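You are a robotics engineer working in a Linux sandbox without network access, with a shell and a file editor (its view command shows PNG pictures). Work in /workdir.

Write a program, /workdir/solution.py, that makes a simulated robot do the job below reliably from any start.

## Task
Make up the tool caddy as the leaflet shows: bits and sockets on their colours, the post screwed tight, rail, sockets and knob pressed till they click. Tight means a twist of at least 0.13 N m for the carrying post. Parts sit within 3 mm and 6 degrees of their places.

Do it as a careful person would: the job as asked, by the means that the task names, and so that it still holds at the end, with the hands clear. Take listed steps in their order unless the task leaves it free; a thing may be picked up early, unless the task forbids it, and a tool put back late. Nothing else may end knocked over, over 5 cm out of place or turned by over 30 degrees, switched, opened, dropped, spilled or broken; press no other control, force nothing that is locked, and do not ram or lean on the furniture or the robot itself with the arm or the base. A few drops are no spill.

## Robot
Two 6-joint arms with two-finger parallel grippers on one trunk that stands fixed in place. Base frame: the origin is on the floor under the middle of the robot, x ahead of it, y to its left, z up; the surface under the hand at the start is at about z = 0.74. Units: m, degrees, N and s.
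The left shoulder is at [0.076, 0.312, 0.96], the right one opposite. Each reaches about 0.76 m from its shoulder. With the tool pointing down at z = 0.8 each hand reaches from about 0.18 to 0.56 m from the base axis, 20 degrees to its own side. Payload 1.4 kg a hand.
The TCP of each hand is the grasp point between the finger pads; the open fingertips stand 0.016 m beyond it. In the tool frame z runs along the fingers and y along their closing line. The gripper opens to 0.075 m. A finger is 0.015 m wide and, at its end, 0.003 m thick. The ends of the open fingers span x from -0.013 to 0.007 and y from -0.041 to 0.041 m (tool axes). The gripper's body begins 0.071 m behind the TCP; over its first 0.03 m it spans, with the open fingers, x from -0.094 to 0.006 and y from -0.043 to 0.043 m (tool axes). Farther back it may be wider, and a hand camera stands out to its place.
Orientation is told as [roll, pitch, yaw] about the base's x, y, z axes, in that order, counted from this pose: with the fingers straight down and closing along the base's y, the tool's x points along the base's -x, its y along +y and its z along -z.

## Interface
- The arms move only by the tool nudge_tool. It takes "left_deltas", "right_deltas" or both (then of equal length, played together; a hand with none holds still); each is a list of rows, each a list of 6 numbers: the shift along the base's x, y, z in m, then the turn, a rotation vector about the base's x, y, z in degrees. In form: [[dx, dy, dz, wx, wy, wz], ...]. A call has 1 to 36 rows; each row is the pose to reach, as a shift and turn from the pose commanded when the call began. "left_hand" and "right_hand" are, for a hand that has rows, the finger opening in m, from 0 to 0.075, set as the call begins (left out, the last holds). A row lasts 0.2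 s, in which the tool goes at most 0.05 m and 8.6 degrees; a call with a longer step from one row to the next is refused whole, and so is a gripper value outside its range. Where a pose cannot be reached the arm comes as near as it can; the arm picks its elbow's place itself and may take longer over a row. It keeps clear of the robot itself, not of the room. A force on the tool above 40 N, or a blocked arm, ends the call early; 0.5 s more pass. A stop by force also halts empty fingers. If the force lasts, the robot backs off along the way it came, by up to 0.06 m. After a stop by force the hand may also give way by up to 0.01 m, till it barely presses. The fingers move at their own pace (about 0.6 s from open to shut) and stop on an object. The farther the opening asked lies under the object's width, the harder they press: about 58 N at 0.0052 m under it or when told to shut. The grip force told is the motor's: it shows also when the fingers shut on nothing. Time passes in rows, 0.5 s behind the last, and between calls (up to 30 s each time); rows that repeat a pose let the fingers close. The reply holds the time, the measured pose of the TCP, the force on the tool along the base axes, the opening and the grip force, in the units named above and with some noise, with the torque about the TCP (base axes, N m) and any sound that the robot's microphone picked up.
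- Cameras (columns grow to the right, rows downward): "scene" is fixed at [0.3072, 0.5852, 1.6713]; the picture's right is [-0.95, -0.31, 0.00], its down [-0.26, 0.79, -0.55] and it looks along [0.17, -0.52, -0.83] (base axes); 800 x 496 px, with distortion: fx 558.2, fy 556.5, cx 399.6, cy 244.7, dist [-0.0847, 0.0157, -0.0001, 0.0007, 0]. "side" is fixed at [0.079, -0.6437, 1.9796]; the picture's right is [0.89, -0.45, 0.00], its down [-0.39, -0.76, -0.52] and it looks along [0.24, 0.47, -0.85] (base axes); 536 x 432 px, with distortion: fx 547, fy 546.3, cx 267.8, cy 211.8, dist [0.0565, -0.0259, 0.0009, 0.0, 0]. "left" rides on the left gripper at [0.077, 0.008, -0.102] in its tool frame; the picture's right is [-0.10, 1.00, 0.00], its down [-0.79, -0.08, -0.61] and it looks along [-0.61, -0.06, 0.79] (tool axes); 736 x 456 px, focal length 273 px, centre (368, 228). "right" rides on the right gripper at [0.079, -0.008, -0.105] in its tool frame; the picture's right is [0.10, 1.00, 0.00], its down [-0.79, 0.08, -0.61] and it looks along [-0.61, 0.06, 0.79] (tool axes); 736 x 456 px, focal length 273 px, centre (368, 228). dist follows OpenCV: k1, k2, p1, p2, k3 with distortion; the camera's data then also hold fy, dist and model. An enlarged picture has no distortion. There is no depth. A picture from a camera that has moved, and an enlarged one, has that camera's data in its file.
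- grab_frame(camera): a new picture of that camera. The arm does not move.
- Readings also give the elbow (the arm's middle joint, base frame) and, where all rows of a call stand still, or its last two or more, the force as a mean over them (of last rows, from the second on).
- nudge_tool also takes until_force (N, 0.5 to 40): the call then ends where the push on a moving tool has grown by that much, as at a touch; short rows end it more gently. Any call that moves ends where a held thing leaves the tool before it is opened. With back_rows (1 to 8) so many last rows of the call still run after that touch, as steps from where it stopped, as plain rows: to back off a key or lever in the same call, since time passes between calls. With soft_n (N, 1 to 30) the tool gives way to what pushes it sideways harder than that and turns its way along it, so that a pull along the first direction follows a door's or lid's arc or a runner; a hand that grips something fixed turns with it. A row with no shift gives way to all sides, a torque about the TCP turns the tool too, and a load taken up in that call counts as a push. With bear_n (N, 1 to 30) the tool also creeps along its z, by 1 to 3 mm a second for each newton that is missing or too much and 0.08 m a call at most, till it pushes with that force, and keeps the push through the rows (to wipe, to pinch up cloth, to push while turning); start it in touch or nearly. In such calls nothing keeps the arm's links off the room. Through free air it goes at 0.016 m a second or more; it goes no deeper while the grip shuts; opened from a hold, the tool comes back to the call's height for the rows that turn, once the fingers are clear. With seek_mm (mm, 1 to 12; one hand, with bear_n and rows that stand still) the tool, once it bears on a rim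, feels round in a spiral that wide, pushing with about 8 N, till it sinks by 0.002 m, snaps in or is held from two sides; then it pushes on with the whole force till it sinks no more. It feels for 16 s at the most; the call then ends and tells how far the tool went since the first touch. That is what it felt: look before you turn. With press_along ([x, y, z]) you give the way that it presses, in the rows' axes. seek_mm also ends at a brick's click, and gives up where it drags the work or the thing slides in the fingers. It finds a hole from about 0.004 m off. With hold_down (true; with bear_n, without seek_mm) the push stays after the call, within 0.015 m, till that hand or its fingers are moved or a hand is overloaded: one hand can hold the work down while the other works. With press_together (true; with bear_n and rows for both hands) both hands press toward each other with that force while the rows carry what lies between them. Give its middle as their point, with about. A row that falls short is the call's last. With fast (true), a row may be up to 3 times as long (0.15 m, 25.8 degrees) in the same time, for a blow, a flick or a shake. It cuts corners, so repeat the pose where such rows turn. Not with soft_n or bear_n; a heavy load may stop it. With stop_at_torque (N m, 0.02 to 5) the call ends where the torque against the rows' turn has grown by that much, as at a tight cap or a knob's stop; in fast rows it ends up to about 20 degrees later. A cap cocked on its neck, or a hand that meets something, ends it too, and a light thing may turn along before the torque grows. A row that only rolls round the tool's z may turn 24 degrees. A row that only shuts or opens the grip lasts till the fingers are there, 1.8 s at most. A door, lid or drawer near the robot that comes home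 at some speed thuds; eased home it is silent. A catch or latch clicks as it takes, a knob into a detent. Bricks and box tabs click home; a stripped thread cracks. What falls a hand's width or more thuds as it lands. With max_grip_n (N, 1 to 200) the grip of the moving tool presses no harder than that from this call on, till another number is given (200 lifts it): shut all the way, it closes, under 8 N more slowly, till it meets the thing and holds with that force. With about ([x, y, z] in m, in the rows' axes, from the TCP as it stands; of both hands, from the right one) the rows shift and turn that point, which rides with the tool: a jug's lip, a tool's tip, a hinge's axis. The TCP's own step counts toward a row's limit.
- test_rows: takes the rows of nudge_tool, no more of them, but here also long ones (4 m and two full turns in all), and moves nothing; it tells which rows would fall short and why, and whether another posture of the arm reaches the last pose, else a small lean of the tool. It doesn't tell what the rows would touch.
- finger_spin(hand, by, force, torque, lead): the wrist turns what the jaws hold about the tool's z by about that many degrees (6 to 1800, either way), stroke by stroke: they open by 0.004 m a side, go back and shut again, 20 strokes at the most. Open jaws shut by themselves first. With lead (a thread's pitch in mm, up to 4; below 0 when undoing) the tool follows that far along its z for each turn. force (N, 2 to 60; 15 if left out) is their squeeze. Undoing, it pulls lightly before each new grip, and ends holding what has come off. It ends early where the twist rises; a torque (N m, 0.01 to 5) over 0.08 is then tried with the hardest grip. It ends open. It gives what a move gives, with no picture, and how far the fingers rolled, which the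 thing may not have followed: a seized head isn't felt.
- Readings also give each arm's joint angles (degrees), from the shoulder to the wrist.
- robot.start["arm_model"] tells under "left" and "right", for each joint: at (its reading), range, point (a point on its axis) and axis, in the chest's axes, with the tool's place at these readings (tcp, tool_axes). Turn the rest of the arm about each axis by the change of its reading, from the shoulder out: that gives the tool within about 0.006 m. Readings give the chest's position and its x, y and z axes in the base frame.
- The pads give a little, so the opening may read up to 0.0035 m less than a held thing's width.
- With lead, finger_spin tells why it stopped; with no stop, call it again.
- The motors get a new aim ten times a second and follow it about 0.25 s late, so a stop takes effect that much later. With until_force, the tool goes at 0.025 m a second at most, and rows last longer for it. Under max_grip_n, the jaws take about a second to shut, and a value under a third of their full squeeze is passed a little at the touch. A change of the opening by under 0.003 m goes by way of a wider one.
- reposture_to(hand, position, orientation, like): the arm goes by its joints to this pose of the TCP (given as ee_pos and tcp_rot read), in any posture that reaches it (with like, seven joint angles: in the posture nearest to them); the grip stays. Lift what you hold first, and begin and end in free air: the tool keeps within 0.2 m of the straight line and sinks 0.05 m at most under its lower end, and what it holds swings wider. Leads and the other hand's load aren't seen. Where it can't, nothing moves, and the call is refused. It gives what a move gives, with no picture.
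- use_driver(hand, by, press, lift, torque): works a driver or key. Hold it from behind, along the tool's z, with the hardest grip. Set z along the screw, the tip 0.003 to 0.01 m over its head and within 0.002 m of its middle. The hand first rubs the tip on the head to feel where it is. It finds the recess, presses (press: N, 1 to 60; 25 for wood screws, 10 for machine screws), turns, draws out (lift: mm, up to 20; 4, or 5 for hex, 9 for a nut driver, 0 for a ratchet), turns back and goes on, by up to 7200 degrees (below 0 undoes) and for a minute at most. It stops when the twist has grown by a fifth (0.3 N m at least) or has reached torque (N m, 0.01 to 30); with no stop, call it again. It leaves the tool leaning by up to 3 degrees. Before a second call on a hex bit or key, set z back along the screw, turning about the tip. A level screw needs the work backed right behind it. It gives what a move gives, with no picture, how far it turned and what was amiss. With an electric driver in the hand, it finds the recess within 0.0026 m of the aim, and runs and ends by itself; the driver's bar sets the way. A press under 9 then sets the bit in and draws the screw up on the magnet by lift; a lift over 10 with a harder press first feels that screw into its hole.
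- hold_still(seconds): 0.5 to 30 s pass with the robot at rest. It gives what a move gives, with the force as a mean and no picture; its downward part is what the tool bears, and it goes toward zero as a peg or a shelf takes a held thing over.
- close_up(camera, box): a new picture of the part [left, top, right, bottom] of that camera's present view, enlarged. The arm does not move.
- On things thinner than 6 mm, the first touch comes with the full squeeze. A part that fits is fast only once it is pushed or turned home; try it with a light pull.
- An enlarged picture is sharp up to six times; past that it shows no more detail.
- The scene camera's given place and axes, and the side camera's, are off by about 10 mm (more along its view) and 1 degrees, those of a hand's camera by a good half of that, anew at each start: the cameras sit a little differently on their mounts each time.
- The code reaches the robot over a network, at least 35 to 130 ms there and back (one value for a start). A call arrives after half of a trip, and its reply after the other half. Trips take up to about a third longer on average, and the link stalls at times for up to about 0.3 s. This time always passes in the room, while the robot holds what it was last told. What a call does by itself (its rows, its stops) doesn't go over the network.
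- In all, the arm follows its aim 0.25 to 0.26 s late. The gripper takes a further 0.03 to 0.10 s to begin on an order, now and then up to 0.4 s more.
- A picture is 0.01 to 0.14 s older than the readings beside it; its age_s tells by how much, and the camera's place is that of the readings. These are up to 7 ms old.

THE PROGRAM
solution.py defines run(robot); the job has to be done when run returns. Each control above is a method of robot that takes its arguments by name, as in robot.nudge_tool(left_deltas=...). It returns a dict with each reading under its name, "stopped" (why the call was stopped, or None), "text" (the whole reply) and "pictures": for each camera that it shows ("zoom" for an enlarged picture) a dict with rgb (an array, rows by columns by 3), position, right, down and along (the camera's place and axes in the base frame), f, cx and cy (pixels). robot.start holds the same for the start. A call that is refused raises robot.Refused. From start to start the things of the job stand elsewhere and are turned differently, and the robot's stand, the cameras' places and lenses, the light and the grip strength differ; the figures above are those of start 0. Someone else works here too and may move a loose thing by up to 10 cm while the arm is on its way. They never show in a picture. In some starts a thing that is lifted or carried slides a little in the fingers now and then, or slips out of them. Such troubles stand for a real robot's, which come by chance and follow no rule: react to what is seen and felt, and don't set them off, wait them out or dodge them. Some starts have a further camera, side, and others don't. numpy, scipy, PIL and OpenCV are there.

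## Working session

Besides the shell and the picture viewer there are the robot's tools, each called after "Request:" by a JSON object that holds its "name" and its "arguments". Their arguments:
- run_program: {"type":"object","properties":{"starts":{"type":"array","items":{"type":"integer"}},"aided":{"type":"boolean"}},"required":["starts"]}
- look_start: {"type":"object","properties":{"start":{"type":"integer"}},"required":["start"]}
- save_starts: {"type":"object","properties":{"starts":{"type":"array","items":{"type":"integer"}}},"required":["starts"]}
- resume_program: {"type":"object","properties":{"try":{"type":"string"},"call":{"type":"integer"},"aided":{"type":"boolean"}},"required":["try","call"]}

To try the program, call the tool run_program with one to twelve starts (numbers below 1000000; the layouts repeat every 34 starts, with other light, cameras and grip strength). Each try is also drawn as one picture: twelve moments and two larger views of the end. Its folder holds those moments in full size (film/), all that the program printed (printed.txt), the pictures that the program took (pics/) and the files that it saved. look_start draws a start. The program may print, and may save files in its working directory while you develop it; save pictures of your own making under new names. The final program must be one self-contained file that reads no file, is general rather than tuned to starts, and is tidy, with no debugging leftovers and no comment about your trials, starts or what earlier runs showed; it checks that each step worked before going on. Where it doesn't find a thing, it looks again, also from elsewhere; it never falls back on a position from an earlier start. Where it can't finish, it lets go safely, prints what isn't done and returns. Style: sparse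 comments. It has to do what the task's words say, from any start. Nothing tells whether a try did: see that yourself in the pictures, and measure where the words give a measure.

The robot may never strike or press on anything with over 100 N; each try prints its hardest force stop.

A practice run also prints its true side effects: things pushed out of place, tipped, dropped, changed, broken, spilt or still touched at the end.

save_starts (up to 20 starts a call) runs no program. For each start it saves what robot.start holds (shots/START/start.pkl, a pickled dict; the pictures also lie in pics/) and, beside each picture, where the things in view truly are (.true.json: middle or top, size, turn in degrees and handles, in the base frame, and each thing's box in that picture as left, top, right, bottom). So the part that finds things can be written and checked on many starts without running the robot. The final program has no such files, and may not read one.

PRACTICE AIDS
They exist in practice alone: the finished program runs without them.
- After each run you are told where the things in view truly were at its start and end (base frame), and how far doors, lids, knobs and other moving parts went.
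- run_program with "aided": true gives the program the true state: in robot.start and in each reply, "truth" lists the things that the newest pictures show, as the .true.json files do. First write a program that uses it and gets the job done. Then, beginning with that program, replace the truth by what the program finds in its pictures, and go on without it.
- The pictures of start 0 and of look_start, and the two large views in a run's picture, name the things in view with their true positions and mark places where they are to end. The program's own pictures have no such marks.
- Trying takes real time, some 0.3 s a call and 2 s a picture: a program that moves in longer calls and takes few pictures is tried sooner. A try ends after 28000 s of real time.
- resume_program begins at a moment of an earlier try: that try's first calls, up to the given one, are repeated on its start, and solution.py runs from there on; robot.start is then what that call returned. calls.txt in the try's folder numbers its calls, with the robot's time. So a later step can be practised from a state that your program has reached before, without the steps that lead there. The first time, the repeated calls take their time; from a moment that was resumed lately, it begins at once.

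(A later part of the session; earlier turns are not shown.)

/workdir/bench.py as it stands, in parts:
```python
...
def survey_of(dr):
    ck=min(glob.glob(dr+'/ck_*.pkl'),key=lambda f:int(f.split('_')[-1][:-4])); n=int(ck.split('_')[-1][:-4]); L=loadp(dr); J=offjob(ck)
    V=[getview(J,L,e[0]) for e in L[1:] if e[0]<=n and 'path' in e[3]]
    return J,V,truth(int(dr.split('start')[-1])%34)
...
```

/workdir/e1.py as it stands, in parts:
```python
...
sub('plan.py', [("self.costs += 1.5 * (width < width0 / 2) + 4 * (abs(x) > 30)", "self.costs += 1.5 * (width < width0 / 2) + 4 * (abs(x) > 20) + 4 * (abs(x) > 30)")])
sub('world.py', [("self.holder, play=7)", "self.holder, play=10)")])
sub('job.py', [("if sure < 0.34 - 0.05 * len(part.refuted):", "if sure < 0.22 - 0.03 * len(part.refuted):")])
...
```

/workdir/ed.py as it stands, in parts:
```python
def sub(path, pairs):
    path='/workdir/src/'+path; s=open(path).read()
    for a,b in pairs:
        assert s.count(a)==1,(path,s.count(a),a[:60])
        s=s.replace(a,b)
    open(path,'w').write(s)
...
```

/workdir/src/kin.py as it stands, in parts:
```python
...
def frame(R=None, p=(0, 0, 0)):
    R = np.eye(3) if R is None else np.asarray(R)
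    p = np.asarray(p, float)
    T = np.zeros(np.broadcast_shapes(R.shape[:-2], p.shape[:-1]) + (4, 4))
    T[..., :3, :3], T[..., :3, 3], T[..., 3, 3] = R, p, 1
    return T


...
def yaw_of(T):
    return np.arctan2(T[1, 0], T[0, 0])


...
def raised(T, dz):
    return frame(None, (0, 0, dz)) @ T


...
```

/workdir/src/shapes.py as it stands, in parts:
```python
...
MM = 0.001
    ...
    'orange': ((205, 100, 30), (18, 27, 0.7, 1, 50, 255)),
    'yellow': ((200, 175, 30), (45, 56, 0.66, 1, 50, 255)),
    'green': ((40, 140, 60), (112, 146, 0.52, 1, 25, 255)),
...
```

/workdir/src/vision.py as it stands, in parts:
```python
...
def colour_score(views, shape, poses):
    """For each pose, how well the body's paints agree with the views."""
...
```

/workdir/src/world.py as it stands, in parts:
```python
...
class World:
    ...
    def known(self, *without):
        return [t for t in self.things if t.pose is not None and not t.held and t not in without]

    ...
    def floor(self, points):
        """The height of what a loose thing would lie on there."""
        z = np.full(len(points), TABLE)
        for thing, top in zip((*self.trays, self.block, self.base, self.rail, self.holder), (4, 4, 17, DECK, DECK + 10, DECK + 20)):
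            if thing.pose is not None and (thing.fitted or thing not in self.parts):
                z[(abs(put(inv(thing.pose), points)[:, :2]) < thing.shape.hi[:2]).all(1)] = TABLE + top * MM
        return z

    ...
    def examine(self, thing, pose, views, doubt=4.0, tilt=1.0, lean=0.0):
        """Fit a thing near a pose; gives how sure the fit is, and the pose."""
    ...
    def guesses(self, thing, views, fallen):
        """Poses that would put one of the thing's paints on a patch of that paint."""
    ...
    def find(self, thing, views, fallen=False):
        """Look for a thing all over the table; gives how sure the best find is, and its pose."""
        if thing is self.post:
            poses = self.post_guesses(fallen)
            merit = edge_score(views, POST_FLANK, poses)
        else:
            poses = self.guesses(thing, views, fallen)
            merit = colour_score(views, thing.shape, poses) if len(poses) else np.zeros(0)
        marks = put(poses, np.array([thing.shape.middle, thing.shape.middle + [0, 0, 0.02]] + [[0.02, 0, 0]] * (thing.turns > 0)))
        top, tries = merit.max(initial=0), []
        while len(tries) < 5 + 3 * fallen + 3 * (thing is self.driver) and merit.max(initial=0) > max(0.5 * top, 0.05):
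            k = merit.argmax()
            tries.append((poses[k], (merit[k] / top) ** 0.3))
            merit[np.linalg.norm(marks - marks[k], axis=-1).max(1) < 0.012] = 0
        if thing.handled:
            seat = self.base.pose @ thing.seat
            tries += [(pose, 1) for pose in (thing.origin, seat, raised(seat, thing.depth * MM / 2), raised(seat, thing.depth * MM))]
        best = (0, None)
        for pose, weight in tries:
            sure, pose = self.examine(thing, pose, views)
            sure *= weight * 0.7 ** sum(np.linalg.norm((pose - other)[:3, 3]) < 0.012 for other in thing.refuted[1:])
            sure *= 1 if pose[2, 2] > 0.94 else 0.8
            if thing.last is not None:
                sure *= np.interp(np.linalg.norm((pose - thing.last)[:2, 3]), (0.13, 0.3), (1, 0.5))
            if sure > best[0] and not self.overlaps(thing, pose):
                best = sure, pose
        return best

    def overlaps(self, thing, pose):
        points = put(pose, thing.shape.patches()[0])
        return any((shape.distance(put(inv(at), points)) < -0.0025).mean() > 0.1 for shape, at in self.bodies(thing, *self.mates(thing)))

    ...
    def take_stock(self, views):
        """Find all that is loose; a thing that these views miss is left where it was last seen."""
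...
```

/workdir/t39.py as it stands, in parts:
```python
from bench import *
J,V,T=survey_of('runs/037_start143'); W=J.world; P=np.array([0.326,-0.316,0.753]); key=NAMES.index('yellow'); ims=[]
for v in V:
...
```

```bash
cd /workdir; cat src/parts.py
```

```text
import numpy as np
from shapes import *

DECK = 16.0
SOCKET_R = dict(zip(COLOURS, (8.5, 9.0, 9.6, 10.9, 12.0, 13.0)))
SOCKET_X = dict(zip(COLOURS, np.arange(-2.5, 3) * 36.4))
BIT_X = dict(zip(COLOURS, np.arange(-3.5, 4) * 22.0))
RAIL_Y, HOLDER_Y, POST_Y, DRIVER_Y, LEVEL_X = -14.0, -62.0, 28.0, 70.0, -72.0
PIN_X = (-72.8, 36.4)


def pocket(x, y, half_x, half_y, gap):
    walls = []
    for s in (-1, 1):
        walls.append(box(*sorted((x + s * half_x, x + s * (half_x + 2.5))), y - half_y, y + half_y, DECK, DECK + 7, 'teal', 0))
        for t in (-1, 1):
            walls.append(box(*sorted((x + s * gap, x + s * (half_x + 2.5))), *sorted((y + t * half_y, y + t * (half_y + 2.5))),
                             DECK, DECK + 7, 'teal', 0))
    return walls


def base_solids():
    solids = [box(-125, 125, -98, 98, 0, DECK, 'teal', 0.3, 1.3)]
    solids += [disc(x, -87, DECK + 0.1, 5.5, colour) for colour, x in BIT_X.items()]
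    solids += [box(-104, 104, y - 0.6, y + 0.6, DECK, DECK + 0.1, 'white') for y in (RAIL_Y - 13, RAIL_Y + 13)]
    solids += [box(x - 0.6, x + 0.6, RAIL_Y - 11, RAIL_Y + 11, DECK, DECK + 0.1, 'white') for x in (-106, 106)]
    solids += pocket(0, HOLDER_Y, 96, 13, 20) + pocket(LEVEL_X, POST_Y, 38.3, 8.8, 14)
    solids += [lathe([(DECK, r), (DECK + h, r)], 'steel', x, y, 0, 8) for x, y, r, h in
               ((0, POST_Y, 4, 12), (PIN_X[0], RAIL_Y, 3, 8), (PIN_X[1], RAIL_Y, 3, 8))]
    for s in (-1, 1):
        solids.append(box(*sorted((s * 104.5, s * 107.5)), DRIVER_Y - 12, DRIVER_Y + 12, DECK, DECK + 17, 'teal', 0))
        solids += [box(x - 5, x + 5, *sorted((DRIVER_Y + s * w, DRIVER_Y + s * (w + 2.5))), DECK, DECK + h, 'teal', 0)
                   for x, w, h in ((-83, 19, 12.5), (-13, 19, 12.5), (35, 6.7, 17))]
    return solids


def rail_solids():
    solids = [box(-105, 105, -12, 12, 0, 10, 'black', 0.7, 0.5)]
    solids += [lathe([(10, 4.4), (17.9, 4.4), (19, 3.3)], colour, x, sides=16) for colour, x in SOCKET_X.items()]
    return solids


def holder_solids():
    solids = [box(-95, 95, -12, 12, 0, 20, 'grey', 0.5, 0.4)]
    for colour, x in BIT_X.items():
        solids += [disc(x, 0, 20.1, 7.75, colour), disc(x, 0, 20.2, 5, 'mixed', 0)]
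    return solids


def level_solids():
    return [box(-37.5, 37.5, -8, 8, 0, 22, 'amber', 1, 0.9), box(-15, 15, -5.5, 5.5, 22, 22.1, 'mixed', 0),
            box(-13.5, 13.5, -4.3, 4.3, 22, 22.2, 'lime', 0.5), box(-15, 15, -8.1, 8.1, 6, 16, 'mixed', 0),
            box(-12, 12, -8.2, 8.2, 8, 14, 'lime', 0)]


def driver_solids():
    squash = 27 / 35
    return [lying([(-102.5, 4), (-100, 10), (-95, 14), (-88, 16)], 'mint', 13.5, squash),
            lying([(-88, 16), (-78, 17.2), (-60, 17.5), (-45, 17), (-30, 14.5)], 'mixed', 13.5, squash),
            lying([(-30, 14.5), (-20, 13.8), (-6, 14.6)], 'black', 13.5, squash),
            lying([(-6, 15), (0, 15)], 'mint', 13.5, squash),
            lying([(0, 3.2), (62, 3.2)], 'steel', 13.5), lying([(62, 5), (102.5, 5)], 'steel', 13.5)]


def post_solids():
    return [lathe([(0, 11), (13, 11), (18, 9)], 'steel', trust=0.6), lathe([(18, 9), (60, 9)], 'steel'),
            lathe([(60, 9), (62, 11.3), (89, 11.3), (90, 10.3)], 'steel'), lathe([(90, 4.5), (99, 4.5), (100, 3.5)], 'steel')]


def knob_solids():
    return [lathe([(0, 12), (13, 12)], 'brick', trust=0.6),
            lathe([(13, 17.5), (14.5, 19), (23.3, 19), (25, 17.75), (28.3, 10)], 'brick', sides=32)]


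def socket_solids(colour):
    r = SOCKET_R[colour]
    return [lathe([(0, r), (6, r)], 'steel', trust=0.4), lathe([(6, r + 0.1), (20, r + 0.1)], colour),
            lathe([(20, r), (27, r), (28, r - 0.8)], 'steel', trust=0.7)]


def bit_solids(colour):
    return [lathe([(0, 3.4), (18, 3.4)], 'steel', trust=0.5, sides=12),
            lathe([(18, 4), (19, 4.65), (35, 4.65), (36, 4)], colour, sides=16),
            lathe([(36, 3), (41, 3), (50, 1.5)], 'steel', trust=0, sides=8)]


def block_solids():
    return [box(-70.5, 70.5, -37.5, 37.5, 0, 13, 'wood', 1, 0.5)]


def tray_solids():
    solids = [box(-126, 126, -116, 116, 0, 4, 'tray', 0)]
    for s in (-1, 1):
        solids += [box(*sorted((s * 123, s * 128.5)), -114, 114, 0, 13, 'tray'), box(-124, 124, *sorted((s * 112.5, s * 118)), 0, 13, 'tray')]
    return solids


def finger_solids(side):
    sections = [(16, -5, 3), (0, -20, 5), (-14, -35, 7.5), (-50, -88, 22), (-71, -90, 22)]
    return [([(x, side * y, z) for z, back, thick in pair for x in (back, 5) for y in (0, thick)], 'dark', 0)
            for pair in zip(sections, sections[1:])]


def palm_solids():
    return [box(-94, 6, -44, 44, -101, -68, 'dark', 0), box(-85, 0, -40, 40, -250, -101, 'dark', 0)]


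def camera_solids():
    cube = [(86.3 + 0.79 * up - 0.61 * on, y, 0.61 * up + 0.79 * on - 113.5) for up in (-12, 12) for on in (-12, 12) for y in (-21, 21)]
    return [(cube, 'dark', 0), box(0, 80, -14, 14, -124, -104, 'dark', 0)]


def motor_solids():
    return [lying([(30, 34), (88, 34)], 'dark', 0)]


def across(xs, y, zs, width, heading=0):
    """Grips as (x, y, z, heading, width), from both ends."""
    return [(x, y, z, heading + flip, width) for x in xs for z in zs for flip in (0, 180)]


def around(zs, width):
    return [(0, 0, z, 0, width) for z in zs]


BRIMS = {'rail': 16.5, 'driver': 20, 'knob': 25}
DRIVER_GRIPS = across((-45, -58, -70), 0, (21, 26, 31), 34.7) + across([-22], 0, (21, 26, 31), 27.8)
RAIL_GRIPS = (across((0, -15, 15, -28, 28, -38, 38, -45, 45), 0, (18, 21), 24)
              + [grip for heading in (0, 45, 90, 135) for grip in across((-18.2, 18.2), 0, [28], 8.8, heading)])
BASE_GRIPS = (across((-60, -35, 35, 60), HOLDER_Y, [33.7], 31) + across((LEVEL_X - 25, LEVEL_X + 25), POST_Y, [33.7], 22.6)
              + across([35], DRIVER_Y, [35], 18.4) + across([-13], DRIVER_Y, [35], 43) + across((-106, 106), DRIVER_Y, [35], 3, 90))


def leaflet_solids():
    return [([(x, y, z) for x in (k * 10, 250 - k * 10) for y in (-215, 215) for z in (k * 21.5, k * 21.5 + 32)], 'mixed', 0)
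            for k in range(12)]
```

```bash
cd /workdir; cat > t40.py <<'E'
from bench import *
import shapes, vision
J,V,T=survey_of('runs/037_start143'); W=World(); W.base.pose=J.world.base.pose
wm.log=lambda *a:None
W.take_stock(V); s=W.sockets[2]; print(s.pose); s.pose=None
P=W.guesses(s,V,False); m=colour_score(V,s.shape,P); d=np.linalg.norm(P[:,:2,3]-(0.326,-0.316),axis=1)
for k in np.argsort(-m)[:10]: print(P[k,:3,3].round(3),m[k].round(2),d[k].round(3))
print(len(P)); k=d.argmin(); print('near',P[k,:3,3].round(3),m[k],d[k])
print(W.find(s,V))
sure,pose=W.examine(s,frame(None,(0.326,-0.316,0.74)),V); print(sure,pose[:3,3],W.overlaps(s,pose),W.floor(pose[None,:3,3]))
for t in W.known(): print(t.name,t.pose[:3,3].round(3),round(np.degrees(yaw_of(t.pose))))
E
python3 t40.py
```

```text
None
[ 0.695 -0.017  0.74 ] 0.52 0.475
[0.453 0.333 0.744] 0.48 0.662
[0.696 0.022 0.74 ] 0.47 0.502
[0.695 0.003 0.74 ] 0.45 0.488
[ 0.692 -0.008  0.74 ] 0.43 0.479
[0.69 0.01 0.74] 0.43 0.488
[0.688 0.02  0.74 ] 0.39 0.494
[0.706 0.003 0.74 ] 0.39 0.496
[ 0.418 -0.029  0.756] 0.33 0.301
[ 0.488 -0.24   0.744] 0.32 0.179
25
near [ 0.318 -0.319  0.74 ] 0.31381774 0.008373104880270673
(np.float64(0.12474726878928596), array([[ 1.    ,  0.    , -0.0001,  0.6945],
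       [-0.    ,  1.    , -0.    , -0.0004],
       [ 0.0001,  0.    ,  1.    ,  0.7392],
       [ 0.    ,  0.    ,  0.    ,  1.    ]]))
0.6547655461949089 [ 0.3258 -0.3244  0.739 ] False [0.74]
base [ 0.51  -0.068  0.74 ] -90
block [0.465 0.247 0.744] 93
leaflet [ 0.726 -0.01   0.74 ] 4
tray [0.529 0.239 0.74 ] 3
tray [ 0.518 -0.341  0.74 ] 2
level [ 0.677 -0.012  0.74 ] 94
driver [ 0.518 -0.41   0.744] 2
post [ 0.588 -0.303  0.745] 0
knob [ 0.717 -0.31   0.741] 0
rail [ 0.513 -0.258  0.745] 2
red socket [ 0.493 -0.457  0.743] 0
orange socket [ 0.372 -0.256  0.739] 0
green socket [ 0.542 -0.348  0.744] 0
blue socket [ 0.317 -0.081  0.74 ] 0
purple socket [ 0.37  -0.124  0.74 ] 0
holder [0.306 0.37  0.742] -79
red bit [0.445 0.192 0.744] 93
orange bit [0.489 0.23  0.744] 93
yellow bit [0.441 0.3   0.744] 93
green bit [0.487 0.266 0.744] 93
blue bit [0.49  0.194 0.744] 93
purple bit [0.442 0.264 0.744] 93
white bit [0.486 0.302 0.744] 93
black bit [0.444 0.228 0.744] 93
```

```bash
cd /workdir; cp -r src src_old7; cat > e_.py <<'E'
from ed import *
sub('world.py',[("""        while len(tries) < 5 + 3 * fallen + 3 * (thing is self.driver) and merit.max(initial=0) > max(0.5 * top, 0.05):
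""","""        if thing.handled:
            seat = self.base.pose @ thing.seat
            tries += [(pose, 1) for pose in (thing.origin, seat, raised(seat, thing.depth * MM / 2), raised(seat, thing.depth * MM))]
        least = len(tries) + 5 + 3 * fallen + 3 * (thing is self.driver)
        while len(tries) < least + 12 and merit.max(initial=0) > max(0.4 * top, 0.05):
"""),
("""        if thing.handled:
            seat = self.base.pose @ thing.seat
            tries += [(pose, 1) for pose in (thing.origin, seat, raised(seat, thing.depth * MM / 2), raised(seat, thing.depth * MM))]
        best = (0, None)
        for pose, weight in tries:
""","""        best = (0, None)
        for n, (pose, weight) in enumerate(tries):
            if n >= least and best[0] > 0.4:
                break
""")])
sub('shapes.py',[("(45, 56, 0.66","(44, 56, 0.66")])
E
cat ed.py; python3 e_.py; sed -n '/def find(self/,/return best/p' src/world.py; ls -d runs/036* runs/037* | xargs -P 8 -n 3 python3 bench.py; nproc
```

```text
def sub(path, pairs):
    path='/workdir/src/'+path; s=open(path).read()
    for a,b in pairs:
        assert s.count(a)==1,(path,s.count(a),a[:60])
        s=s.replace(a,b)
    open(path,'w').write(s)
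def block(path,start,end,new):
    path='/workdir/src/'+path; s=open(path).read(); i=s.index(start); j=s.index(end,i) if end else len(s)
    open(path,'w').write(s[:i]+new+s[j:])
    def find(self, thing, views, fallen=False):
        """Look for a thing all over the table; gives how sure the best find is, and its pose."""
        if thing is self.post:
            poses = self.post_guesses(fallen)
            merit = edge_score(views, POST_FLANK, poses)
        else:
            poses = self.guesses(thing, views, fallen)
            merit = colour_score(views, thing.shape, poses) if len(poses) else np.zeros(0)
        marks = put(poses, np.array([thing.shape.middle, thing.shape.middle + [0, 0, 0.02]] + [[0.02, 0, 0]] * (thing.turns > 0)))
        top, tries = merit.max(initial=0), []
        if thing.handled:
            seat = self.base.pose @ thing.seat
            tries += [(pose, 1) for pose in (thing.origin, seat, raised(seat, thing.depth * MM / 2), raised(seat, thing.depth * MM))]
        least = len(tries) + 5 + 3 * fallen + 3 * (thing is self.driver)
        while len(tries) < least + 12 and merit.max(initial=0) > max(0.4 * top, 0.05):
            k = merit.argmax()
            tries.append((poses[k], (merit[k] / top) ** 0.3))
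            merit[np.linalg.norm(marks - marks[k], axis=-1).max(1) < 0.012] = 0
        best = (0, None)
        for n, (pose, weight) in enumerate(tries):
            if n >= least and best[0] > 0.4:
                break
            sure, pose = self.examine(thing, pose, views)
            sure *= weight * 0.7 ** sum(np.linalg.norm((pose - other)[:3, 3]) < 0.012 for other in thing.refuted[1:])
            sure *= 1 if pose[2, 2] > 0.94 else 0.8
            if thing.last is not None:
                sure *= np.interp(np.linalg.norm((pose - thing.last)[:2, 3]), (0.13, 0.3), (1, 0.5))
            if sure > best[0] and not self.overlaps(thing, pose):
                best = sure, pose
        return best
133 t.56t.47l.46b.62  ho.71(11) ra.73(13) dr.64(15) le.80(7) kn.73 re.76(15) or.76(8) ye.71(15) gr.74 bl.56 pu.64 po.59 bits 8 114s
122 t.62t.58l.56b.59  ho.40(10) ra.50(9) dr.53(9) le.66(8) kn.88 re.71(8) or.66(8) ye.73(8) gr.67 bl.67 pu.67 po.56 bits 11 118s
142 t.59t.50l.45b.64  ho.54(7) ra.56(10) dr.68(12) le.52(7) kn.46 re.50(10) or.54(11) ye.65(9) gr.51 bl.57 pu.50 po.55 bits 5 117s
136 t.59t.57l.60b.62  ho.76(2) ra.72(2) dr.59(2) le.73(5) kn.73 re.78(1) or.73(1) ye.82(2) gr.84 bl.74 pu.80 po.54 bits 5 118s
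128 t.60t.57l.42b.59  ho.85(20) ra.41(17) dr.69(18) le.79(19) kn.68 re.59(18) or.64(20) ye.57(19) gr.78 bl.55 pu.59 po.65 bits 20 121s
137 t.61t.58l.47b.64  ho.71(8) ra.52(10) dr.70(8) le.88(7) kn.76 re.68(8) or.76(7) ye.74(8) gr.67 bl.69 pu.69 po.49 bits 8 125s
129 t.60t.55l.55b.59  ho.35(11) ra.74(12) dr.34(14) le.64(13) kn.52 re.58(8) or.56(14) ye.54(14) gr.50 bl.54 pu.54 po.62 bits 12 131s
149 t.54t.53l.42b.66  ho.45(10) ra.54(9) dr.27(7) le.74(8) kn.58 re.52(9) or.76(9) ye.77(7) gr.58 bl.75 pu.53 po.63 bits 8 136s
130 t.64t.54l.48b.56  ho.72(12) ra.65(9) dr.50(12) le.60(22) kn.74 re.40(15) or.63(17) ye.62(12) gr.75 bl.10! pu.67 po.50 bits 19 122s
124 t.62t.47l.56b.66  ho.56(20) ra.59(31) dr.51(38) le.78(14) kn.59 re.48(34) or.66(32) ye.67(34) gr.50 bl.10! pu.54 po.46 bits 19 124s
139 t.61t.58l.44b.62  ho.35(10) ra.51(8) dr.40(8) le.84(9) kn.48 re.57(10) or.52(12) ye.58(8) gr.62 bl.71 pu.65 po.51 bits 9 124s
134 t.63t.57l.55b.62  ho.74(17) ra.52(20) dr.59(23) le.63(11) kn.68 re.53(21) or.69(17) ye.82(15) gr.66 bl.71 pu.66 po.62 bits 17 128s
138 t.60t.59l.47b.63  ho.49(4) ra.76(3) dr.48(5) le.73(5) kn.64 re.46(4) or.70(4) ye.64(5) gr.80 bl.53 pu.72 po.60 bits 6 120s
143 t.61t.56l.43b.61  ho.71(12) ra.53(9) dr.63(9) le.72(9) kn.61 re.22(15) or.75(8) ye.54(8) gr.91 bl.75 pu.81 po.62 bits 10 130s
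130 t.64t.54l.50b.55  ho.73(12) ra.57(11) dr.51(13) le.70(23) kn.64 re.56(15) or.50(17) ye.81(13) gr.71 bl.07! pu.57 po.58 bits 20 129s
152 t.57t.57l.51b.59  ho.36(11) ra.46(12) dr.57(11) le.52(14) kn.45 re.44(12) or.38(13) ye.58(11) gr.71 bl.65 pu.61 po.43 bits 8 143s
135 t.63t.63l.54b.61  ho.62(15) ra.52(15) dr.60(17) le.65(4) kn.89 re.58(18) or.69(11) ye.84(9) gr.73 bl.80 pu.76 po.62 bits 15 139s
128 t.60t.57l.43b.59  ho.86(19) ra.54(17) dr.61(17) le.74(18) kn.73 re.56(18) or.63(17) ye.51(19) gr.75 bl.70 pu.59 po.54 bits 18 148s
133 t.56t.49l.46b.60  ho.72(9) ra.77(11) dr.63(13) le.78(7) kn.79 re.81(12) or.81(7) ye.75(14) gr.73 bl.59 pu.73 po.62 bits 6 150s
144 t.53t.52l.34b.59  ho.75(3) ra.60(6) dr.56(5) le.74(4) kn.68 re.61(6) or.78(4) ye.75(4) gr.77 bl.82 pu.54 po.68 bits 4 140s
141 t.58t.57l.44b.63  ho.49(14) ra.69(21) dr.60(24) le.79(9) kn.41 re.72(23) or.57(26) ye.70(14) gr.73 bl.55 pu.69 po.45 bits 12 148s
140 t.60t.55l.45b.55  ho.39(21) ra.55(14) dr.57(18) le.83(17) kn.65 re.58(19) or.69(9) ye.74(24) gr.55 bl.69 pu.58 po.65 bits 17 148s
131 t.59t.47l.33b.58  ho.62(4) ra.60(7) dr.70(7) le.83(4) kn.67 re.75(5) or.69(3) ye.78(4) gr.82 bl.75 pu.72 po.65 bits 4 139s
153 t.62t.58l.48b.67  ho.61(10) ra.47(13) dr.47(14) le.78(11) kn.57 re.66(15) or.65(15) ye.69(12) gr.74 bl.68 pu.69 po.51 bits 9 120s
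2
```

```bash
cd /workdir; cat src/job.py
```

```text
import numpy as np
from kin import *
from arm import *
from calib import *
from plan import *
from debug import *

WIDE = (108, 0, 628, 322)
# Stations of a hand: bearing (outwards from straight ahead), reach, height and lean.
SURVEY = np.array([(25, 0.27, 0.97, 12), (-20, 0.27, 0.97, 14), (-55, 0.32, 0.97, 14),
                   (-45, 0.45, 0.97, 22), (-12, 0.43, 0.97, 22), (20, 0.43, 0.97, 22)])
VARIANTS = np.array([(0, 0, 0, 0), (14, 0.02, -0.02, 4), (6, -0.04, -0.03, -6)])
PARK = (35, 0.25, 0.96, 0)
HAND = np.concatenate([apart(TIPS, 0.02)[::6], apart(TIPS, 0.06)[::6], apart(ROOTS, 0.05), BODY])
TIGHT = 0.24


class Stuck(Exception):
    """The job cannot go on."""


def station(arm, bearing, reach, z, lean):
    bearing = np.radians(bearing) * np.sign(ARM_Y[arm.hand])
    return frame(aim(bearing, np.radians(lean)), (0.06 + reach * np.cos(bearing), ARM_Y[arm.hand] + reach * np.sin(bearing), z))


def levelled(pose, z=None):
    return flat(*pose[:2, 3], pose[2, 3] if z is None else z, yaw_of(pose))


class Grasp:
    """A part in the fingers; hold is the hand's pose in the part's frame."""

    def __init__(self, part, arm, step):
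        hold = inv(part.pose) @ arm.pose
        spin = np.arctan2(hold[1, 1], hold[0, 1]) - np.arctan2(step.hold[1, 1], step.hold[0, 1])
        if part.turns:
            spin = np.round(spin * part.turns / (2 * np.pi)) * 2 * np.pi / part.turns
        hold = frame(rot(2, -spin)) @ hold
        # The fingers square the part up and centre it as they shut.
        closing = step.hold[:3, 1]
        for _ in range(3):
            hold[:3, :3] = turn(np.cross(hold[:3, 1], closing)) @ hold[:3, :3]
        hold[:3, 3] -= closing * ((hold[:3, 3] - step.hold[:3, 3]) @ closing)
        self.thing, self.hold, self.width, self.opening = part, hold, step.width, arm.opening
        self.middle, self.failures, self.excess = step.hold[:3, 3], 0, 0
        part.held, part.handled, part.origin, part.refuted = True, True, part.pose, []

    def lost(self, tool):
        self.thing.lose(tool @ inv(self.hold))


class Approach:
    """Moves the held part about a place. Strokes are x, y, z in mm, turns in degrees and forces, in that place's axes."""

    def __init__(self, arm, goal, start):
        self.arm, self.hold, self.clicks = arm, arm.grasp.hold, arm.clicks
        self.place = goal @ inv(self.hold)
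        self.start_at(start)

    def start_at(self, start):
        arm, self.shift = self.arm, np.zeros(2)
        free = arm.settle(self.hand(start), near=0.001, tries=3) < 0.006
        self.lead = free * (arm.order - (2 * arm.q + arm.joints(self.hand(start))) / 3)

    def hand(self, stroke):
        return self.place @ twist(np.r_[np.r_[stroke[:2] + self.shift, stroke[2]] * MM, np.radians(stroke[3:6])]) @ self.hold

    @property
    def at(self):
        return (inv(self.place) @ self.arm.pose @ inv(self.hold))[:3, 3] / MM

    @property
    def spot(self):
        return np.clip(self.at[:2], -4, 4)

    @property
    def clicked(self):
        return self.arm.clicks > self.clicks

    def go(self, *strokes, **options):
        strokes = np.array(strokes, float)
        stopped = self.arm.push(np.array([self.hand(s) for s in strokes]), strokes[:, 6:] @ self.place[:3, :3].T, self.lead, **options)
        log('   go', strokes[-1, [0, 1, 2, 8]].round(1), sh(inv(self.place) @ self.arm.pose @ inv(self.hold)), 'CLICK' * self.clicked)  #dbg
        keep('go', stroke=strokes[-1], at=self.at, click=self.clicked)  #dbg
        return stopped

    def land(self, spot, rim, tilt=(0, 0)):
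        """Come down lightly on the rim; gives how far from the spot."""
        self.go(stroke(*spot, rim + 11, tilt), stroke(*spot, rim - 2, tilt), stroke(*spot, rim - 2, tilt, down=1.7))
        if self.at[2] > rim + 6:
            self.arm.grasp.excess = self.at[2] - rim
            self.arm.grasp.failures += 1
            self.lift(self.at[2])
            raise Trouble('it lands too high')
        return self.at[:2] - spot

    def hook_in(self, part):
        """Dip one corner of a bar into its pocket, slide it into the pocket's corner and lay it flat."""
        corners = np.random.default_rng(self.arm.grasp.failures).permutation([(1, 1), (1, -1), (-1, 1), (-1, -1)])
        tilts = np.degrees(corners[:, ::-1] * (-1.4, 2.8) * MM / part.shape.hi[1::-1])
        reachable = np.flatnonzero([self.arm.room(self.hand(stroke(0, 0, part.depth, tilt))) > 0 for tilt in tilts])
        if not len(reachable):
            reachable, tilts = np.arange(4), tilts / 2
        for k in np.resize(reachable, 6):
            corner, (roll, pitch) = corners[k], tilts[k]
            slide, rim, sway = 2.3 * corner, part.depth, np.degrees(MM / part.shape.hi[0])
            off = self.land(corner * (-4.5, -4), rim + 2, (roll, pitch))
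            if abs(off).max() < 2.7:
                self.go(stroke(0, 0, rim - 3, (roll, pitch), slide, 2),
                        *[stroke(0, 0, rim - 4, (roll, 0), slide, 2, yaw) for yaw in (0, sway + 0.5, -sway - 0.5)],
                        stroke(0, 0, 2, (0, 0), slide / 2, 3), stroke(0, 0, 0, down=4))
                if self.at[2] < 3:
                    return True
            self.lift(rim)
            self.shift -= 0.6 * np.clip(off, -3.5, 3.5)
        return False

    def rub_in(self, part):
        """Land on the seat and rub to and fro, a little farther along each time, till the part drops in; then press it home."""
        rim, sway, way = part.depth - 1, 0.9 * (part.turns > 0), 0
        for k in range(4):
            off = self.land((part.bias, 0), part.depth)
            rim, way = np.clip(self.at[2], rim, part.depth + 2.5), -way or -np.copysign(1, off[0])
            wide = min(1.8 + 0.5 * (k // 2 + self.arm.grasp.failures), 3.3)
            for x in part.bias + way * np.arange(7):
                if self.has_dropped(rim) or way * (self.at[0] - part.bias) > wide:
                    break
                self.go(*[stroke(x, side * wide, part.depth - 3, (0, 0), (0, 1.1 * side), 1.8, side * sway) for side in (way, -way)],
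                        stroke(x, 0, part.depth - 3, down=2), speed=0.1)
            if self.has_dropped(rim) and self.press_home(part, rim):
                return True
            self.lift(part.depth)
            self.shift -= 0.5 * off
        return False

    def has_dropped(self, rim):
        if rim - 2.4 < self.at[2] < rim - 1.2:
            self.go(stroke(*self.spot, rim - 6, down=2.2))
        return self.clicked or self.at[2] < rim - 2.4

    def press_home(self, part, rim):
        if part.turns and not part.snaps:
            self.start_at(stroke(0, 0, 3.5))
        spot = self.spot
        for force in (4, 8, 12, 16, 21) if part.snaps else (3, 6):
            stopped = self.go(stroke(*spot, 0, down=force), may_stop=True)
            home = self.clicked and self.at[2] < 2.5 if part.snaps else self.at[2] < part.rest + 1.5
            if home or stopped or self.at[2] > rim - 2.4:
                break
        home = self.at[2] < part.rest + part.play + 2.5 * self.clicked
        if home and part.snaps and not self.clicked and self.arm.grasp.failures < 2:
            self.lift(part.depth)
            raise Trouble('it does not click')
        return home

    def lift(self, rim):
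        self.go(stroke(*self.spot, rim + 11))


def stroke(x, y, z, tilt=(0, 0), slide=(0, 0), down=0, yaw=0):
    return np.array([x, y, z, *tilt, yaw, *slide, -down])


class Job:
    def __init__(self, robot):
        self.robot, self.world = robot, World()
        self.arms = [Arm(robot, hand) for hand in ARM_Y]
        self.out, self.stale, self.tours, self.unheard, self.tray_moved = None, False, 0, 0, False

    def look(self, arm, points=None, margin=20):
        """A picture from the hand, enlarged round the points if any are given."""
        box = WIDE
        if points is not None:
            seen = put(inv(arm.camera(arm.q)), points)
            uv = seen[:, :2] / np.maximum(seen[:, 2:], 0.03) * arm.lens[0] + arm.lens[1]
            size = 2 * arm.lens[1]
            lo, hi = np.clip(uv.min(0) - margin, 0, size), np.clip(uv.max(0) + margin, 0, size)
            half = size / 2 * np.clip(((hi - lo) / size).max(), 0.25, 1)
            middle = np.clip((lo + hi) / 2, half, size - half)
            box = (*(middle - half), *(middle + half))
        for _ in range(3):
            before = arm.camera(arm.q)
            view = View(self.robot.close_up(camera=arm.hand, box=[int(round(v)) for v in box])['pictures']['zoom'], arm)
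            if np.linalg.norm(small(inv(before) @ view.pose) * (1, 1, 1, 0.2, 0.2, 0.2)) < 0.002:
                break
            log('   still moving')  #dbg
            arm.play(arm.order[None])
        return view

    def travel(self, arm, goal, opening=None):
        """Go up, over and down to a pose, no higher than the way needs."""
        if self.out is not arm:
            self.park()
        self.out, arm.bound_for = arm, goal
        points, here, grasp = HAND, arm.true(arm.order), arm.grasp
        if grasp:
            points = np.concatenate([points, put(inv(grasp.hold), footprint(grasp.thing))])
        relief = Relief(self.world.known(), 32)
        lowest = 0.95 if self.stale else min(here[2, 3], goal[2, 3], 0.98)
        for z in np.arange(lowest, 0.99, 0.015):
            up, down = arm.column(here, z), arm.column(goal, z)[::-1]
            way = arm.true(np.linspace(up[-1], down[0], 25))
            gap = np.minimum(relief.gaps(way, points, 32)[0], relief.gaps(arm.motor(way), MOTOR, 32)[0]).min()
            if gap > 28 and (arm.room(way).min() > 0 or z > 0.88):
                break
        if z > here[2, 3] + 0.003:
            arm.follow(up[1:], 0.7 if grasp else 1.0)
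        arm.follow(down[:1], 1.0 if grasp else 1.8, None if grasp else opening, 1)
        arm.expect(down[0])
        if z > goal[2, 3] + 0.003:
            arm.follow(down[1:], 0.7, rest=1)
            arm.expect(down[-1])

    def park(self):
        if self.out is not None:
            self.travel(self.out, station(self.out, *PARK), 0.0)
            self.out = None

    def views_from(self, arm, poses, points=None):
        views = []
        for pose in poses:
            self.travel(arm, pose, 0.0)
            views.append(self.look(arm, points))
        return views

    def views_round(self, point, radius, count):
        """Pictures of one place from several sides."""
        points = point + radius * np.array([(1, 0, 0), (-1, 0, 0), (0, 1, 0), (0, -1, 0)])
        arm = min(self.arms, key=lambda arm: abs(point[1] - ARM_Y[arm.hand]) - 0.15 * (arm is self.out) + bool(arm.grasp))
        return self.views_from(arm, [arm.true(q) for q in varied_postures(arm, points, count)])

    def tour(self):
        """Pictures of the whole table, from a little elsewhere each time."""
        places = SURVEY + VARIANTS[self.tours % len(VARIANTS)]
        self.tours += 1
        arms = sorted(self.arms, key=lambda arm: arm is not self.out)
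        return [view for arm in arms for view in self.views_from(arm, [station(arm, *place) for place in places])]

    def spot_base(self, views):
        """Sightings of the base, wherever it is; the best one first."""
        base = self.world.base
        guesses = sorted(((*guess_base(view, base), view) for view in views), key=lambda guess: -guess[0])
        return [seen for merit, pose, view in guesses if merit > 0.4 for seen in sight_base(view, base, pose, [3, 3, 8, 3.5, 3.5, 1.5])]

    def survey(self):
        """Calibrate both arms on the base, and find all things."""
        base = self.world.base
        for arm in self.arms:
            arm.follow([arm.joints(station(arm, *PARK))], 2, 0)
        for _ in range(3):
            views = self.tour()
            sightings = self.spot_base(views)
            if not sightings:
                continue
            base.pose = calibrate(self.arms, sightings, levelled(sightings[0][0].pose @ sightings[0][1].pose, TABLE))
            for arm in self.arms[::-1]:
                postures = telling_postures(arm, base.pose, 8)
                near = self.views_from(arm, [arm.true(q) for q in postures], put(base.pose, base.shape.corners()))
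                views, sightings = views + near, sightings + self.spot_base(near)
            self.park()
            first = sightings
            for spread in ([2, 2, 2, 0.5, 0.5, 0.5], [1, 1, 1, 0.25, 0.25, 0.25], None):
                base.pose = calibrate(self.arms, sightings, base.pose)
                for view in views:
                    view.place()
                log('sightings', [sum(view.arm is arm for view, _ in sightings) for arm in self.arms])  #dbg
                if spread:
                    sightings = [seen for view in views for seen in sight_base(view, base, base.pose, spread)]
            strays = sum(np.linalg.norm(put(view.pose @ seen.pose, DOTS) - put(base.pose, DOTS)) > 0.012 for view, seen in first)
            log('strays', strays, len(first))  #dbg
            if strays < 4 and min(sum(view.arm is arm for view, _ in sightings) for arm in self.arms) >= 6:
                return self.world.take_stock(views)
            for arm in self.arms:
                arm.errors = SAG.copy()
        raise Stuck('the base is not to be seen clearly')

    def find_base(self, views):
        world, base = self.world, self.world.base
        found = Fit(base.pose)
        for view in world.best_views(base, base.pose, views, 3) + sorted(views, key=lambda view: -guess_base(view, base, [0])[0])[:2]:
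            if found.support < 0.85:
                found = max(found, world.fit_base(view), key=lambda f: f.support - 10 / (f.count + 1))
        log('find base %.2f' % found.support, sh(inv(base.pose) @ found.pose))  #dbg
        if found.support < 0.65:
            raise Trouble('the base is not to be seen')
        world.move_base(levelled(found.pose, TABLE))

    def review(self, wanted):
        """Look over the table again, and closely where the wanted parts were last seen."""
        self.stale, views = True, []
        for part in [part for part in wanted if part.last is not None][:2]:
            views += self.views_round(np.r_[part.last[:2, 3], TABLE + 0.015], 0.05 + 0.02 * part.searches, 3)
        views += self.tour()
        self.find_base(views)
        self.world.take_stock(views)
        self.stale = False

    def sight_caddy(self, view, about):
        """The base's pose as the hand sees it from where it now is."""
        world, was, found = self.world, self.world.base.pose, self.world.fit_base(view, about)
        log('   base %.2f %d' % (found.support, found.count), sh(inv(was) @ found.pose))  #dbg
        if found.support < (0.55 if colour_score([view], world.base.shape, found.pose[None])[0] > 0.25 else 0.68):
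            self.stale = True
            raise Trouble('the base is not where it was')
        world.move_base(levelled(found.pose, TABLE))
        if np.linalg.norm(put(was, about) - put(found.pose, about)) > 0.012:
< truncated lines 308-364 >
...tool) @ found.pose))  #dbg
        keep('held', name=part.name, hand=arm.hand, prior=grasp.hold, hold=inv(found.pose) @ view.tool, support=found.support)  #dbg
        hold = inv(found.pose) @ view.tool
        swung = hold[2, :3] @ grasp.hold[2, :3] < 0.99
        if found.support > (0.45 if part.turns else 0.75 if swung else 0.55):
            grasp.hold = hold
        if found.support > 0.75:
            arm.tips_seen.append(arm.tip[1, 3] + put(inv(hold), grasp.middle)[1])
            log('   tip %.1f' % (arm.tips_seen[-1] * 1e3))  #dbg
        view.own.append((part.shape, view.tool @ inv(grasp.hold)))
        return view

    def let_go(self, arm, opening):
        if arm.grasp:
            arm.grasp.thing.held, arm.grasp = False, None
        arm.follow([arm.q], 0.5, may_stop=True)
        arm.grip(opening)
        arm.rise(0.05)

    def hover(self, arm, target, height):
        """Bring the held part over a place and measure its hold there."""
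        hold = arm.grasp.hold
        self.travel(arm, raised(target @ hold, height))
        view = self.see_hold(arm)
        if np.linalg.norm(small(inv(hold) @ arm.grasp.hold) * (1, 1, 1, 0.05, 0.05, 0.05)) > 0.009:
            raise Trouble('it has slid in the fingers')
        return view

    def set_down(self, step):
        """Lower the held part on to a place. Twice the same early touch means that it hangs low in the fingers."""
        arm, grasp = step.arm, step.arm.grasp
        self.hover(arm, step.target, 0.035)
        up = step.target[2, :3]
        approach = Approach(arm, step.target @ grasp.hold, np.r_[(10 + grasp.excess) * up, np.zeros(6)])
        for height in np.arange(grasp.excess - 4, -13, -8):
            approach.go(np.r_[height * up, 0, 0, 0, -up])
            if approach.at @ up < 2.5 or approach.at @ up > height + 10:
                break
        early = approach.at @ up
        if early > 6 and abs(early - grasp.excess) > 7 and grasp.failures < 6:
            grasp.excess, self.stale = early, True
            raise Trouble('it touches too early')
        grasp.thing.pose = frame(None, approach.place[:3, :3] @ approach.at * (MM, MM, 0)) @ step.target
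        self.let_go(arm, grasp.width + 0.016)
        if early > 6 or not grasp.thing.upright:
            grasp.thing.lose(grasp.thing.pose)

    def drag_base(self, step):
        arm, base = step.arm, self.world.base
        self.take(base, step)
        hold = inv(base.pose) @ arm.pose
        try:
            arm.line(step.target @ hold, 0.3)
            for _ in range(2):
                arm.line(frame(None, arm.miss(step.target @ hold)[:3]) @ arm.true(arm.order), 0.2)
        finally:
            self.world.move_base(levelled(arm.pose @ inv(hold), TABLE))
            self.let_go(arm, step.opening)
        arm.rise(0.05)
        self.sight_caddy(self.look(arm), np.zeros(3))

    def drag_tray(self, tray, step):
        self.take(tray, step)
        self.tray_moved = self.stale = True
        try:
            step.arm.line(step.target @ inv(tray.pose) @ step.arm.true(step.arm.order), 0.2)
        finally:
            self.let_go(step.arm, step.opening)

    def line_up(self, step):
        """Measure a held part and its seat in one picture; gives the hand's pose with the part seated."""
        arm, world, part = step.arm, self.world, step.arm.grasp.thing
        spin = inv(world.base.pose @ part.seat) @ step.target
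        view = self.hover(arm, step.target, (part.depth + 17) * MM)
        base, carrier = self.sight_caddy(view, part.seat[:3, 3]), part.carrier
        seat = base @ part.seat
        if carrier:
            spread = [1, 1, 0.5, 0.05, 0.05, 0.4 * carrier.turns]
            found = fit([view], carrier.shape, base @ carrier.seat, spread, world.bodies(carrier, world.base), put(inv(carrier.seat), part.seat[:3, 3]))
            log('   carrier %.2f %d' % (found.support, found.count), sh(inv(base @ carrier.seat) @ found.pose))  #dbg
            if found.support > 0.6 and found.count > 60 and arm.grasp.failures % 3 != 2:
                seat = found.pose @ inv(carrier.seat) @ part.seat
        step.target = world.base.pose @ part.seat @ spin
        goal = seat @ spin @ arm.grasp.hold
        keep('goal', name=part.name, hand=arm.hand, base=base, seat=seat, goal=goal, tool=view.tool)  #dbg
        if arm.room(goal) < -0.02 or np.linalg.norm(arm.miss(goal)[:2]) > 0.02:
            raise Trouble('its seat has shifted')
        return goal

    def tighten(self):
        """One step towards having the post tight; tells whether it is."""
        post = self.world.post
        if not post.fitted:
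            self.bring_to_seat(post)
        elif (step := plan_screw(self.world, self.arms)) is None:
            self.draw_base_near()
        else:
            self.take(post, step)
            try:
                post.fast = self.screw(step.arm, step.hold, step.width + 0.012)
            finally:
                self.let_go(step.arm, step.opening)
            if not post.fast:
                post.lose(post.pose)
        return post.fast

    def screw(self, arm, hold, opening):
        """Turn the post, stroke by stroke, till the twist shows that it is tight."""
        post = levelled(arm.pose @ inv(hold))

        def hand(angles, z):
            return levelled(post, z) @ frame(rot(2, angles)) @ hold

        def limit(way):
            angles = way * np.radians(np.arange(0, 200, 4))
            fine = (arm.room(hand(angles, None)) > 0.06) & (abs(arm.joints(hand(angles, None))[:, 5]) < 1.7)
            return angles[max(fine.argmin() - 1, 0)]

        first, last, angle, turned, free, felt, careful = limit(1), limit(-1), 0.0, 0.0, [0.05], [0], False
        log('   strokes', np.degrees([first, last]))  #dbg
        while turned < np.radians(2200) and first - last > 0.5 and arm.opening > 0.016:
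            if angle - last < 0.04:
                arm.follow([arm.q], 0.5)
                arm.grip(opening)
                z = TABLE + DECK * MM + 0.002
                arm.follow(arm.joints(hand(np.linspace(angle, first, 12), z)), 1.5)
                arm.settle(hand(first, z), near=0.0008)
                arm.grip(0)
                angle = first
            end, z = angle - 0.04 if careful else last, (arm.pose @ inv(hold))[2, 3] - 0.005
            limits = {} if careful else {'stop_at_torque': 0.17}
            stopped = arm.follow(arm.joints(hand(np.linspace(angle, end, 12)[1:], z)), 0.6, rest=2, may_stop=True, **limits)
            if stopped:
                end = angle + wrap(yaw_of(inv(post) @ arm.pose @ inv(hold)) - (angle + end) / 2) + (end - angle) / 2
            turned, angle = turned + max(angle - end, 0.04), end
            felt.append(0 if stopped else arm.torque - np.median(free))
            log('   turn %.0f %.0f' % tuple(np.degrees([turned, angle])), arm.torque, (inv(post) @ arm.pose @ inv(hold))[:3, 3].round(4) * 1e3)  #dbg
            if np.mean(felt[-2:]) > TIGHT:
                return True
            if not stopped and not careful:
                free.append(arm.torque)
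            careful = bool(stopped) or felt[-1] > 0.08
        return False

    def seat(self, step):
        arm, world = step.arm, self.world
        part, width = arm.grasp.thing, arm.grasp.width
        approach = Approach(arm, self.line_up(step), stroke(0, 0, part.depth + 9))
        if not (approach.hook_in if part in (world.level, world.holder) else approach.rub_in)(part):
            raise Trouble('it does not go in')
        part.pose, part.fitted, part.fast = world.base.pose @ part.seat, True, approach.clicked
        self.let_go(arm, width + 0.008)
        view = self.look(arm)
        self.sight_caddy(view, part.seat[:3, 3])
        if not self.looks_seated(part, [view]) and not part.fast:
            self.confirm([part], self.views_round(part.middle, 0.04, 3))

    def looks_seated(self, part, views):
        world = self.world
        seat = world.base.pose @ part.seat
        sure, pose = world.examine(part, seat, views, 2, 1.5)
        log('   seated', part.name, '%.2f' % sure, sh(inv(seat) @ pose))  #dbg
        return sure > 0.3 and world.at_seat(part, pose)

    def confirm(self, parts, views):
        """Mark those of the parts as loose that the views do not show on their seats."""
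        self.find_base(views)
        for part in parts:
            if not self.looks_seated(part, views):
                part.lose(part.pose)

    def bring_to_seat(self, part):
        """One step on a part's way; tells whether it is fitted."""
        if part.fitted:
            return True
        if part.held:
            arm = next(arm for arm in self.arms if arm.grasp)
            step = self.next_place(arm, arm.grasp.failures < 3)
        else:
            step = plan_step(self.world, part, self.arms)
            if step is None:
                return self.make_room(part)
            self.pick(part, step)
        if step.final:
            self.seat(step)
        else:
            self.set_down(step)
        return part.fitted

    def next_place(self, arm, to_seat):
        arm.grasp.failures += 1
        step = plan_place(self.world, arm, to_seat)
        if step is None:
            raise Stuck('there is no place for the ' + arm.grasp.thing.name)
        return step

    def move_aside(self, part, keep_off):
        step = plan_step(self.world, part, self.arms, Relief(keep_off))
        if step:
            self.pick(part, step)
            self.set_down(step)
        return step is not None

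    def make_room(self, part):
        """Clear a part's nearest neighbour away, or else draw a tray or the base nearer."""
        loose = [other for other in self.world.known(part) if other in self.world.parts and not other.fitted]
        points = put(part.pose, footprint(part))
        gaps = [other.shape.distance(put(inv(other.pose), points), 0.2).min() for other in loose]
        keep_off = [Thing('room', [lathe([(0, 90), (9, 90)], 'mixed')]).at(frame(None, part.middle))]
        for k in np.argsort(gaps)[:3]:
            if gaps[k] < 0.06 and self.move_aside(loose[k], keep_off):
                return False
        if not self.tray_moved and (found := plan_tray(self.world, part, self.arms)):
            self.drag_tray(*found)
        elif self.draw_base_near():
            part.lose(part.pose)
        return False

    def draw_base_near(self):
        """One step towards having the base in easy reach; tells whether it is there."""
        world = self.world
        step, blocking = plan_drag(world, self.arms)
        if step is None:
            return True
        log('drag', step.target[:2, 3] - world.base.pose[:2, 3], [part.name for part in blocking])  #dbg
        keep_off = [world.base.at(pose) for pose in between(world.base.pose, step.target, 4)]
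        if not any(self.move_aside(part, keep_off) for part in blocking):
            self.drag_base(step)
        return False

    def press_again(self, part):
        step = plan_step(self.world, part, self.arms)
        if step is None or not step.final:
            return
        arm = step.arm
        try:
            self.take(part, step)
        except Trouble:
            part.lose(part.pose)
            raise
        pose, lead = arm.pose, arm.order - arm.q
        try:
            for force in (5, 10, 14):
                arm.push(pose[None], np.array([(0, 0, -force)]), lead)
        finally:
            self.let_go(arm, step.width + 0.008)

    def secure(self):
        """Press the snapped parts again, the latest first, while fewer clicks hold than there are parts."""
        snapped = [part for part in self.world.parts if part.snaps and part.fitted]

        def missing():
            return len(snapped) - sum(arm.clicks for arm in self.arms) - self.unheard

        for part in snapped[::-1]:
            if missing() > 0:
                log('press again', part.name, missing())  #dbg
                self.press_again(part)
        self.unheard += missing()
        return True

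    def persist(self, thing, attempt):
        """Repeat an attempt till it is done, looking for what has gone astray in between."""
        for arm in self.arms:
            arm.shunned = []
        for _ in range(18):
            wanted = [part for part in self.world.parts if part.pose is None and part.searches < 3]
            busy = [arm for arm in self.arms if arm.grasp and arm.grasp.thing is not thing]
            try:
                if self.stale or wanted:
                    self.review(wanted)
                elif thing.pose is None:
                    raise Stuck(f'the {thing.name} is not to be found')
                elif busy:
                    self.set_down(self.next_place(busy[0], False))
                elif attempt():
                    return checkpoint(self, thing.name)  #dbg
                    return
            except Trouble as trouble:
                print(f'{thing.name}: {trouble}')
                log('TROUBLE', thing.name, trouble)  #dbg
                if self.out:
                    self.out.shunned.append(self.out.bound_for)
        raise Stuck(f'the {thing.name} cannot be put in place')

    def assemble(self):
        world = self.world
        self.persist(world.base, self.draw_base_near)
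        for _ in range(3):
            for part in world.parts:
                if not part.fitted:
                    part.searches = 0
                    self.persist(part, self.tighten if part is world.post else lambda: self.bring_to_seat(part))
                    self.persist(world.base, self.secure)
            self.confirm([part for part in world.parts if not part.fast], self.views_round(world.base.middle, 0.09, 4))
            if all(part.fitted for part in world.parts):
                return

    def withdraw(self):
        """Put down what is held and take the hands away."""
        self.stale = False
        for arm in self.arms:
            for _ in range(7):
                try:
                    if arm.grasp:
                        self.set_down(self.next_place(arm, False))
                except (Trouble, Stuck) as trouble:
                    print(trouble)
        try:
            for arm in self.arms:
                if arm.grasp:
                    self.let_go(arm, arm.grasp.width + 0.016)
            self.park()
        except Trouble as trouble:
            print(trouble)


def run(robot):
    robot = Rec(robot)  #dbg
    job = Job(robot)
    LOG.job = job  #dbg
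    try:
        job.survey()
        checkpoint(job, 'survey')  #dbg
        if MODE == 'survey': return  #dbg
        job.assemble()
    except Exception as reason:
        print('Stopping:', reason)
        import traceback; log('STOP', reason, '' if isinstance(reason, (Stuck, Trouble)) else traceback.format_exc())  #dbg
    job.withdraw()
    undone = [part.name for part in job.world.parts if not (part.fast if part is job.world.post else part.fitted)]
    print('Not done: ' + ', '.join(undone) if undone else 'The caddy is made up.')
```

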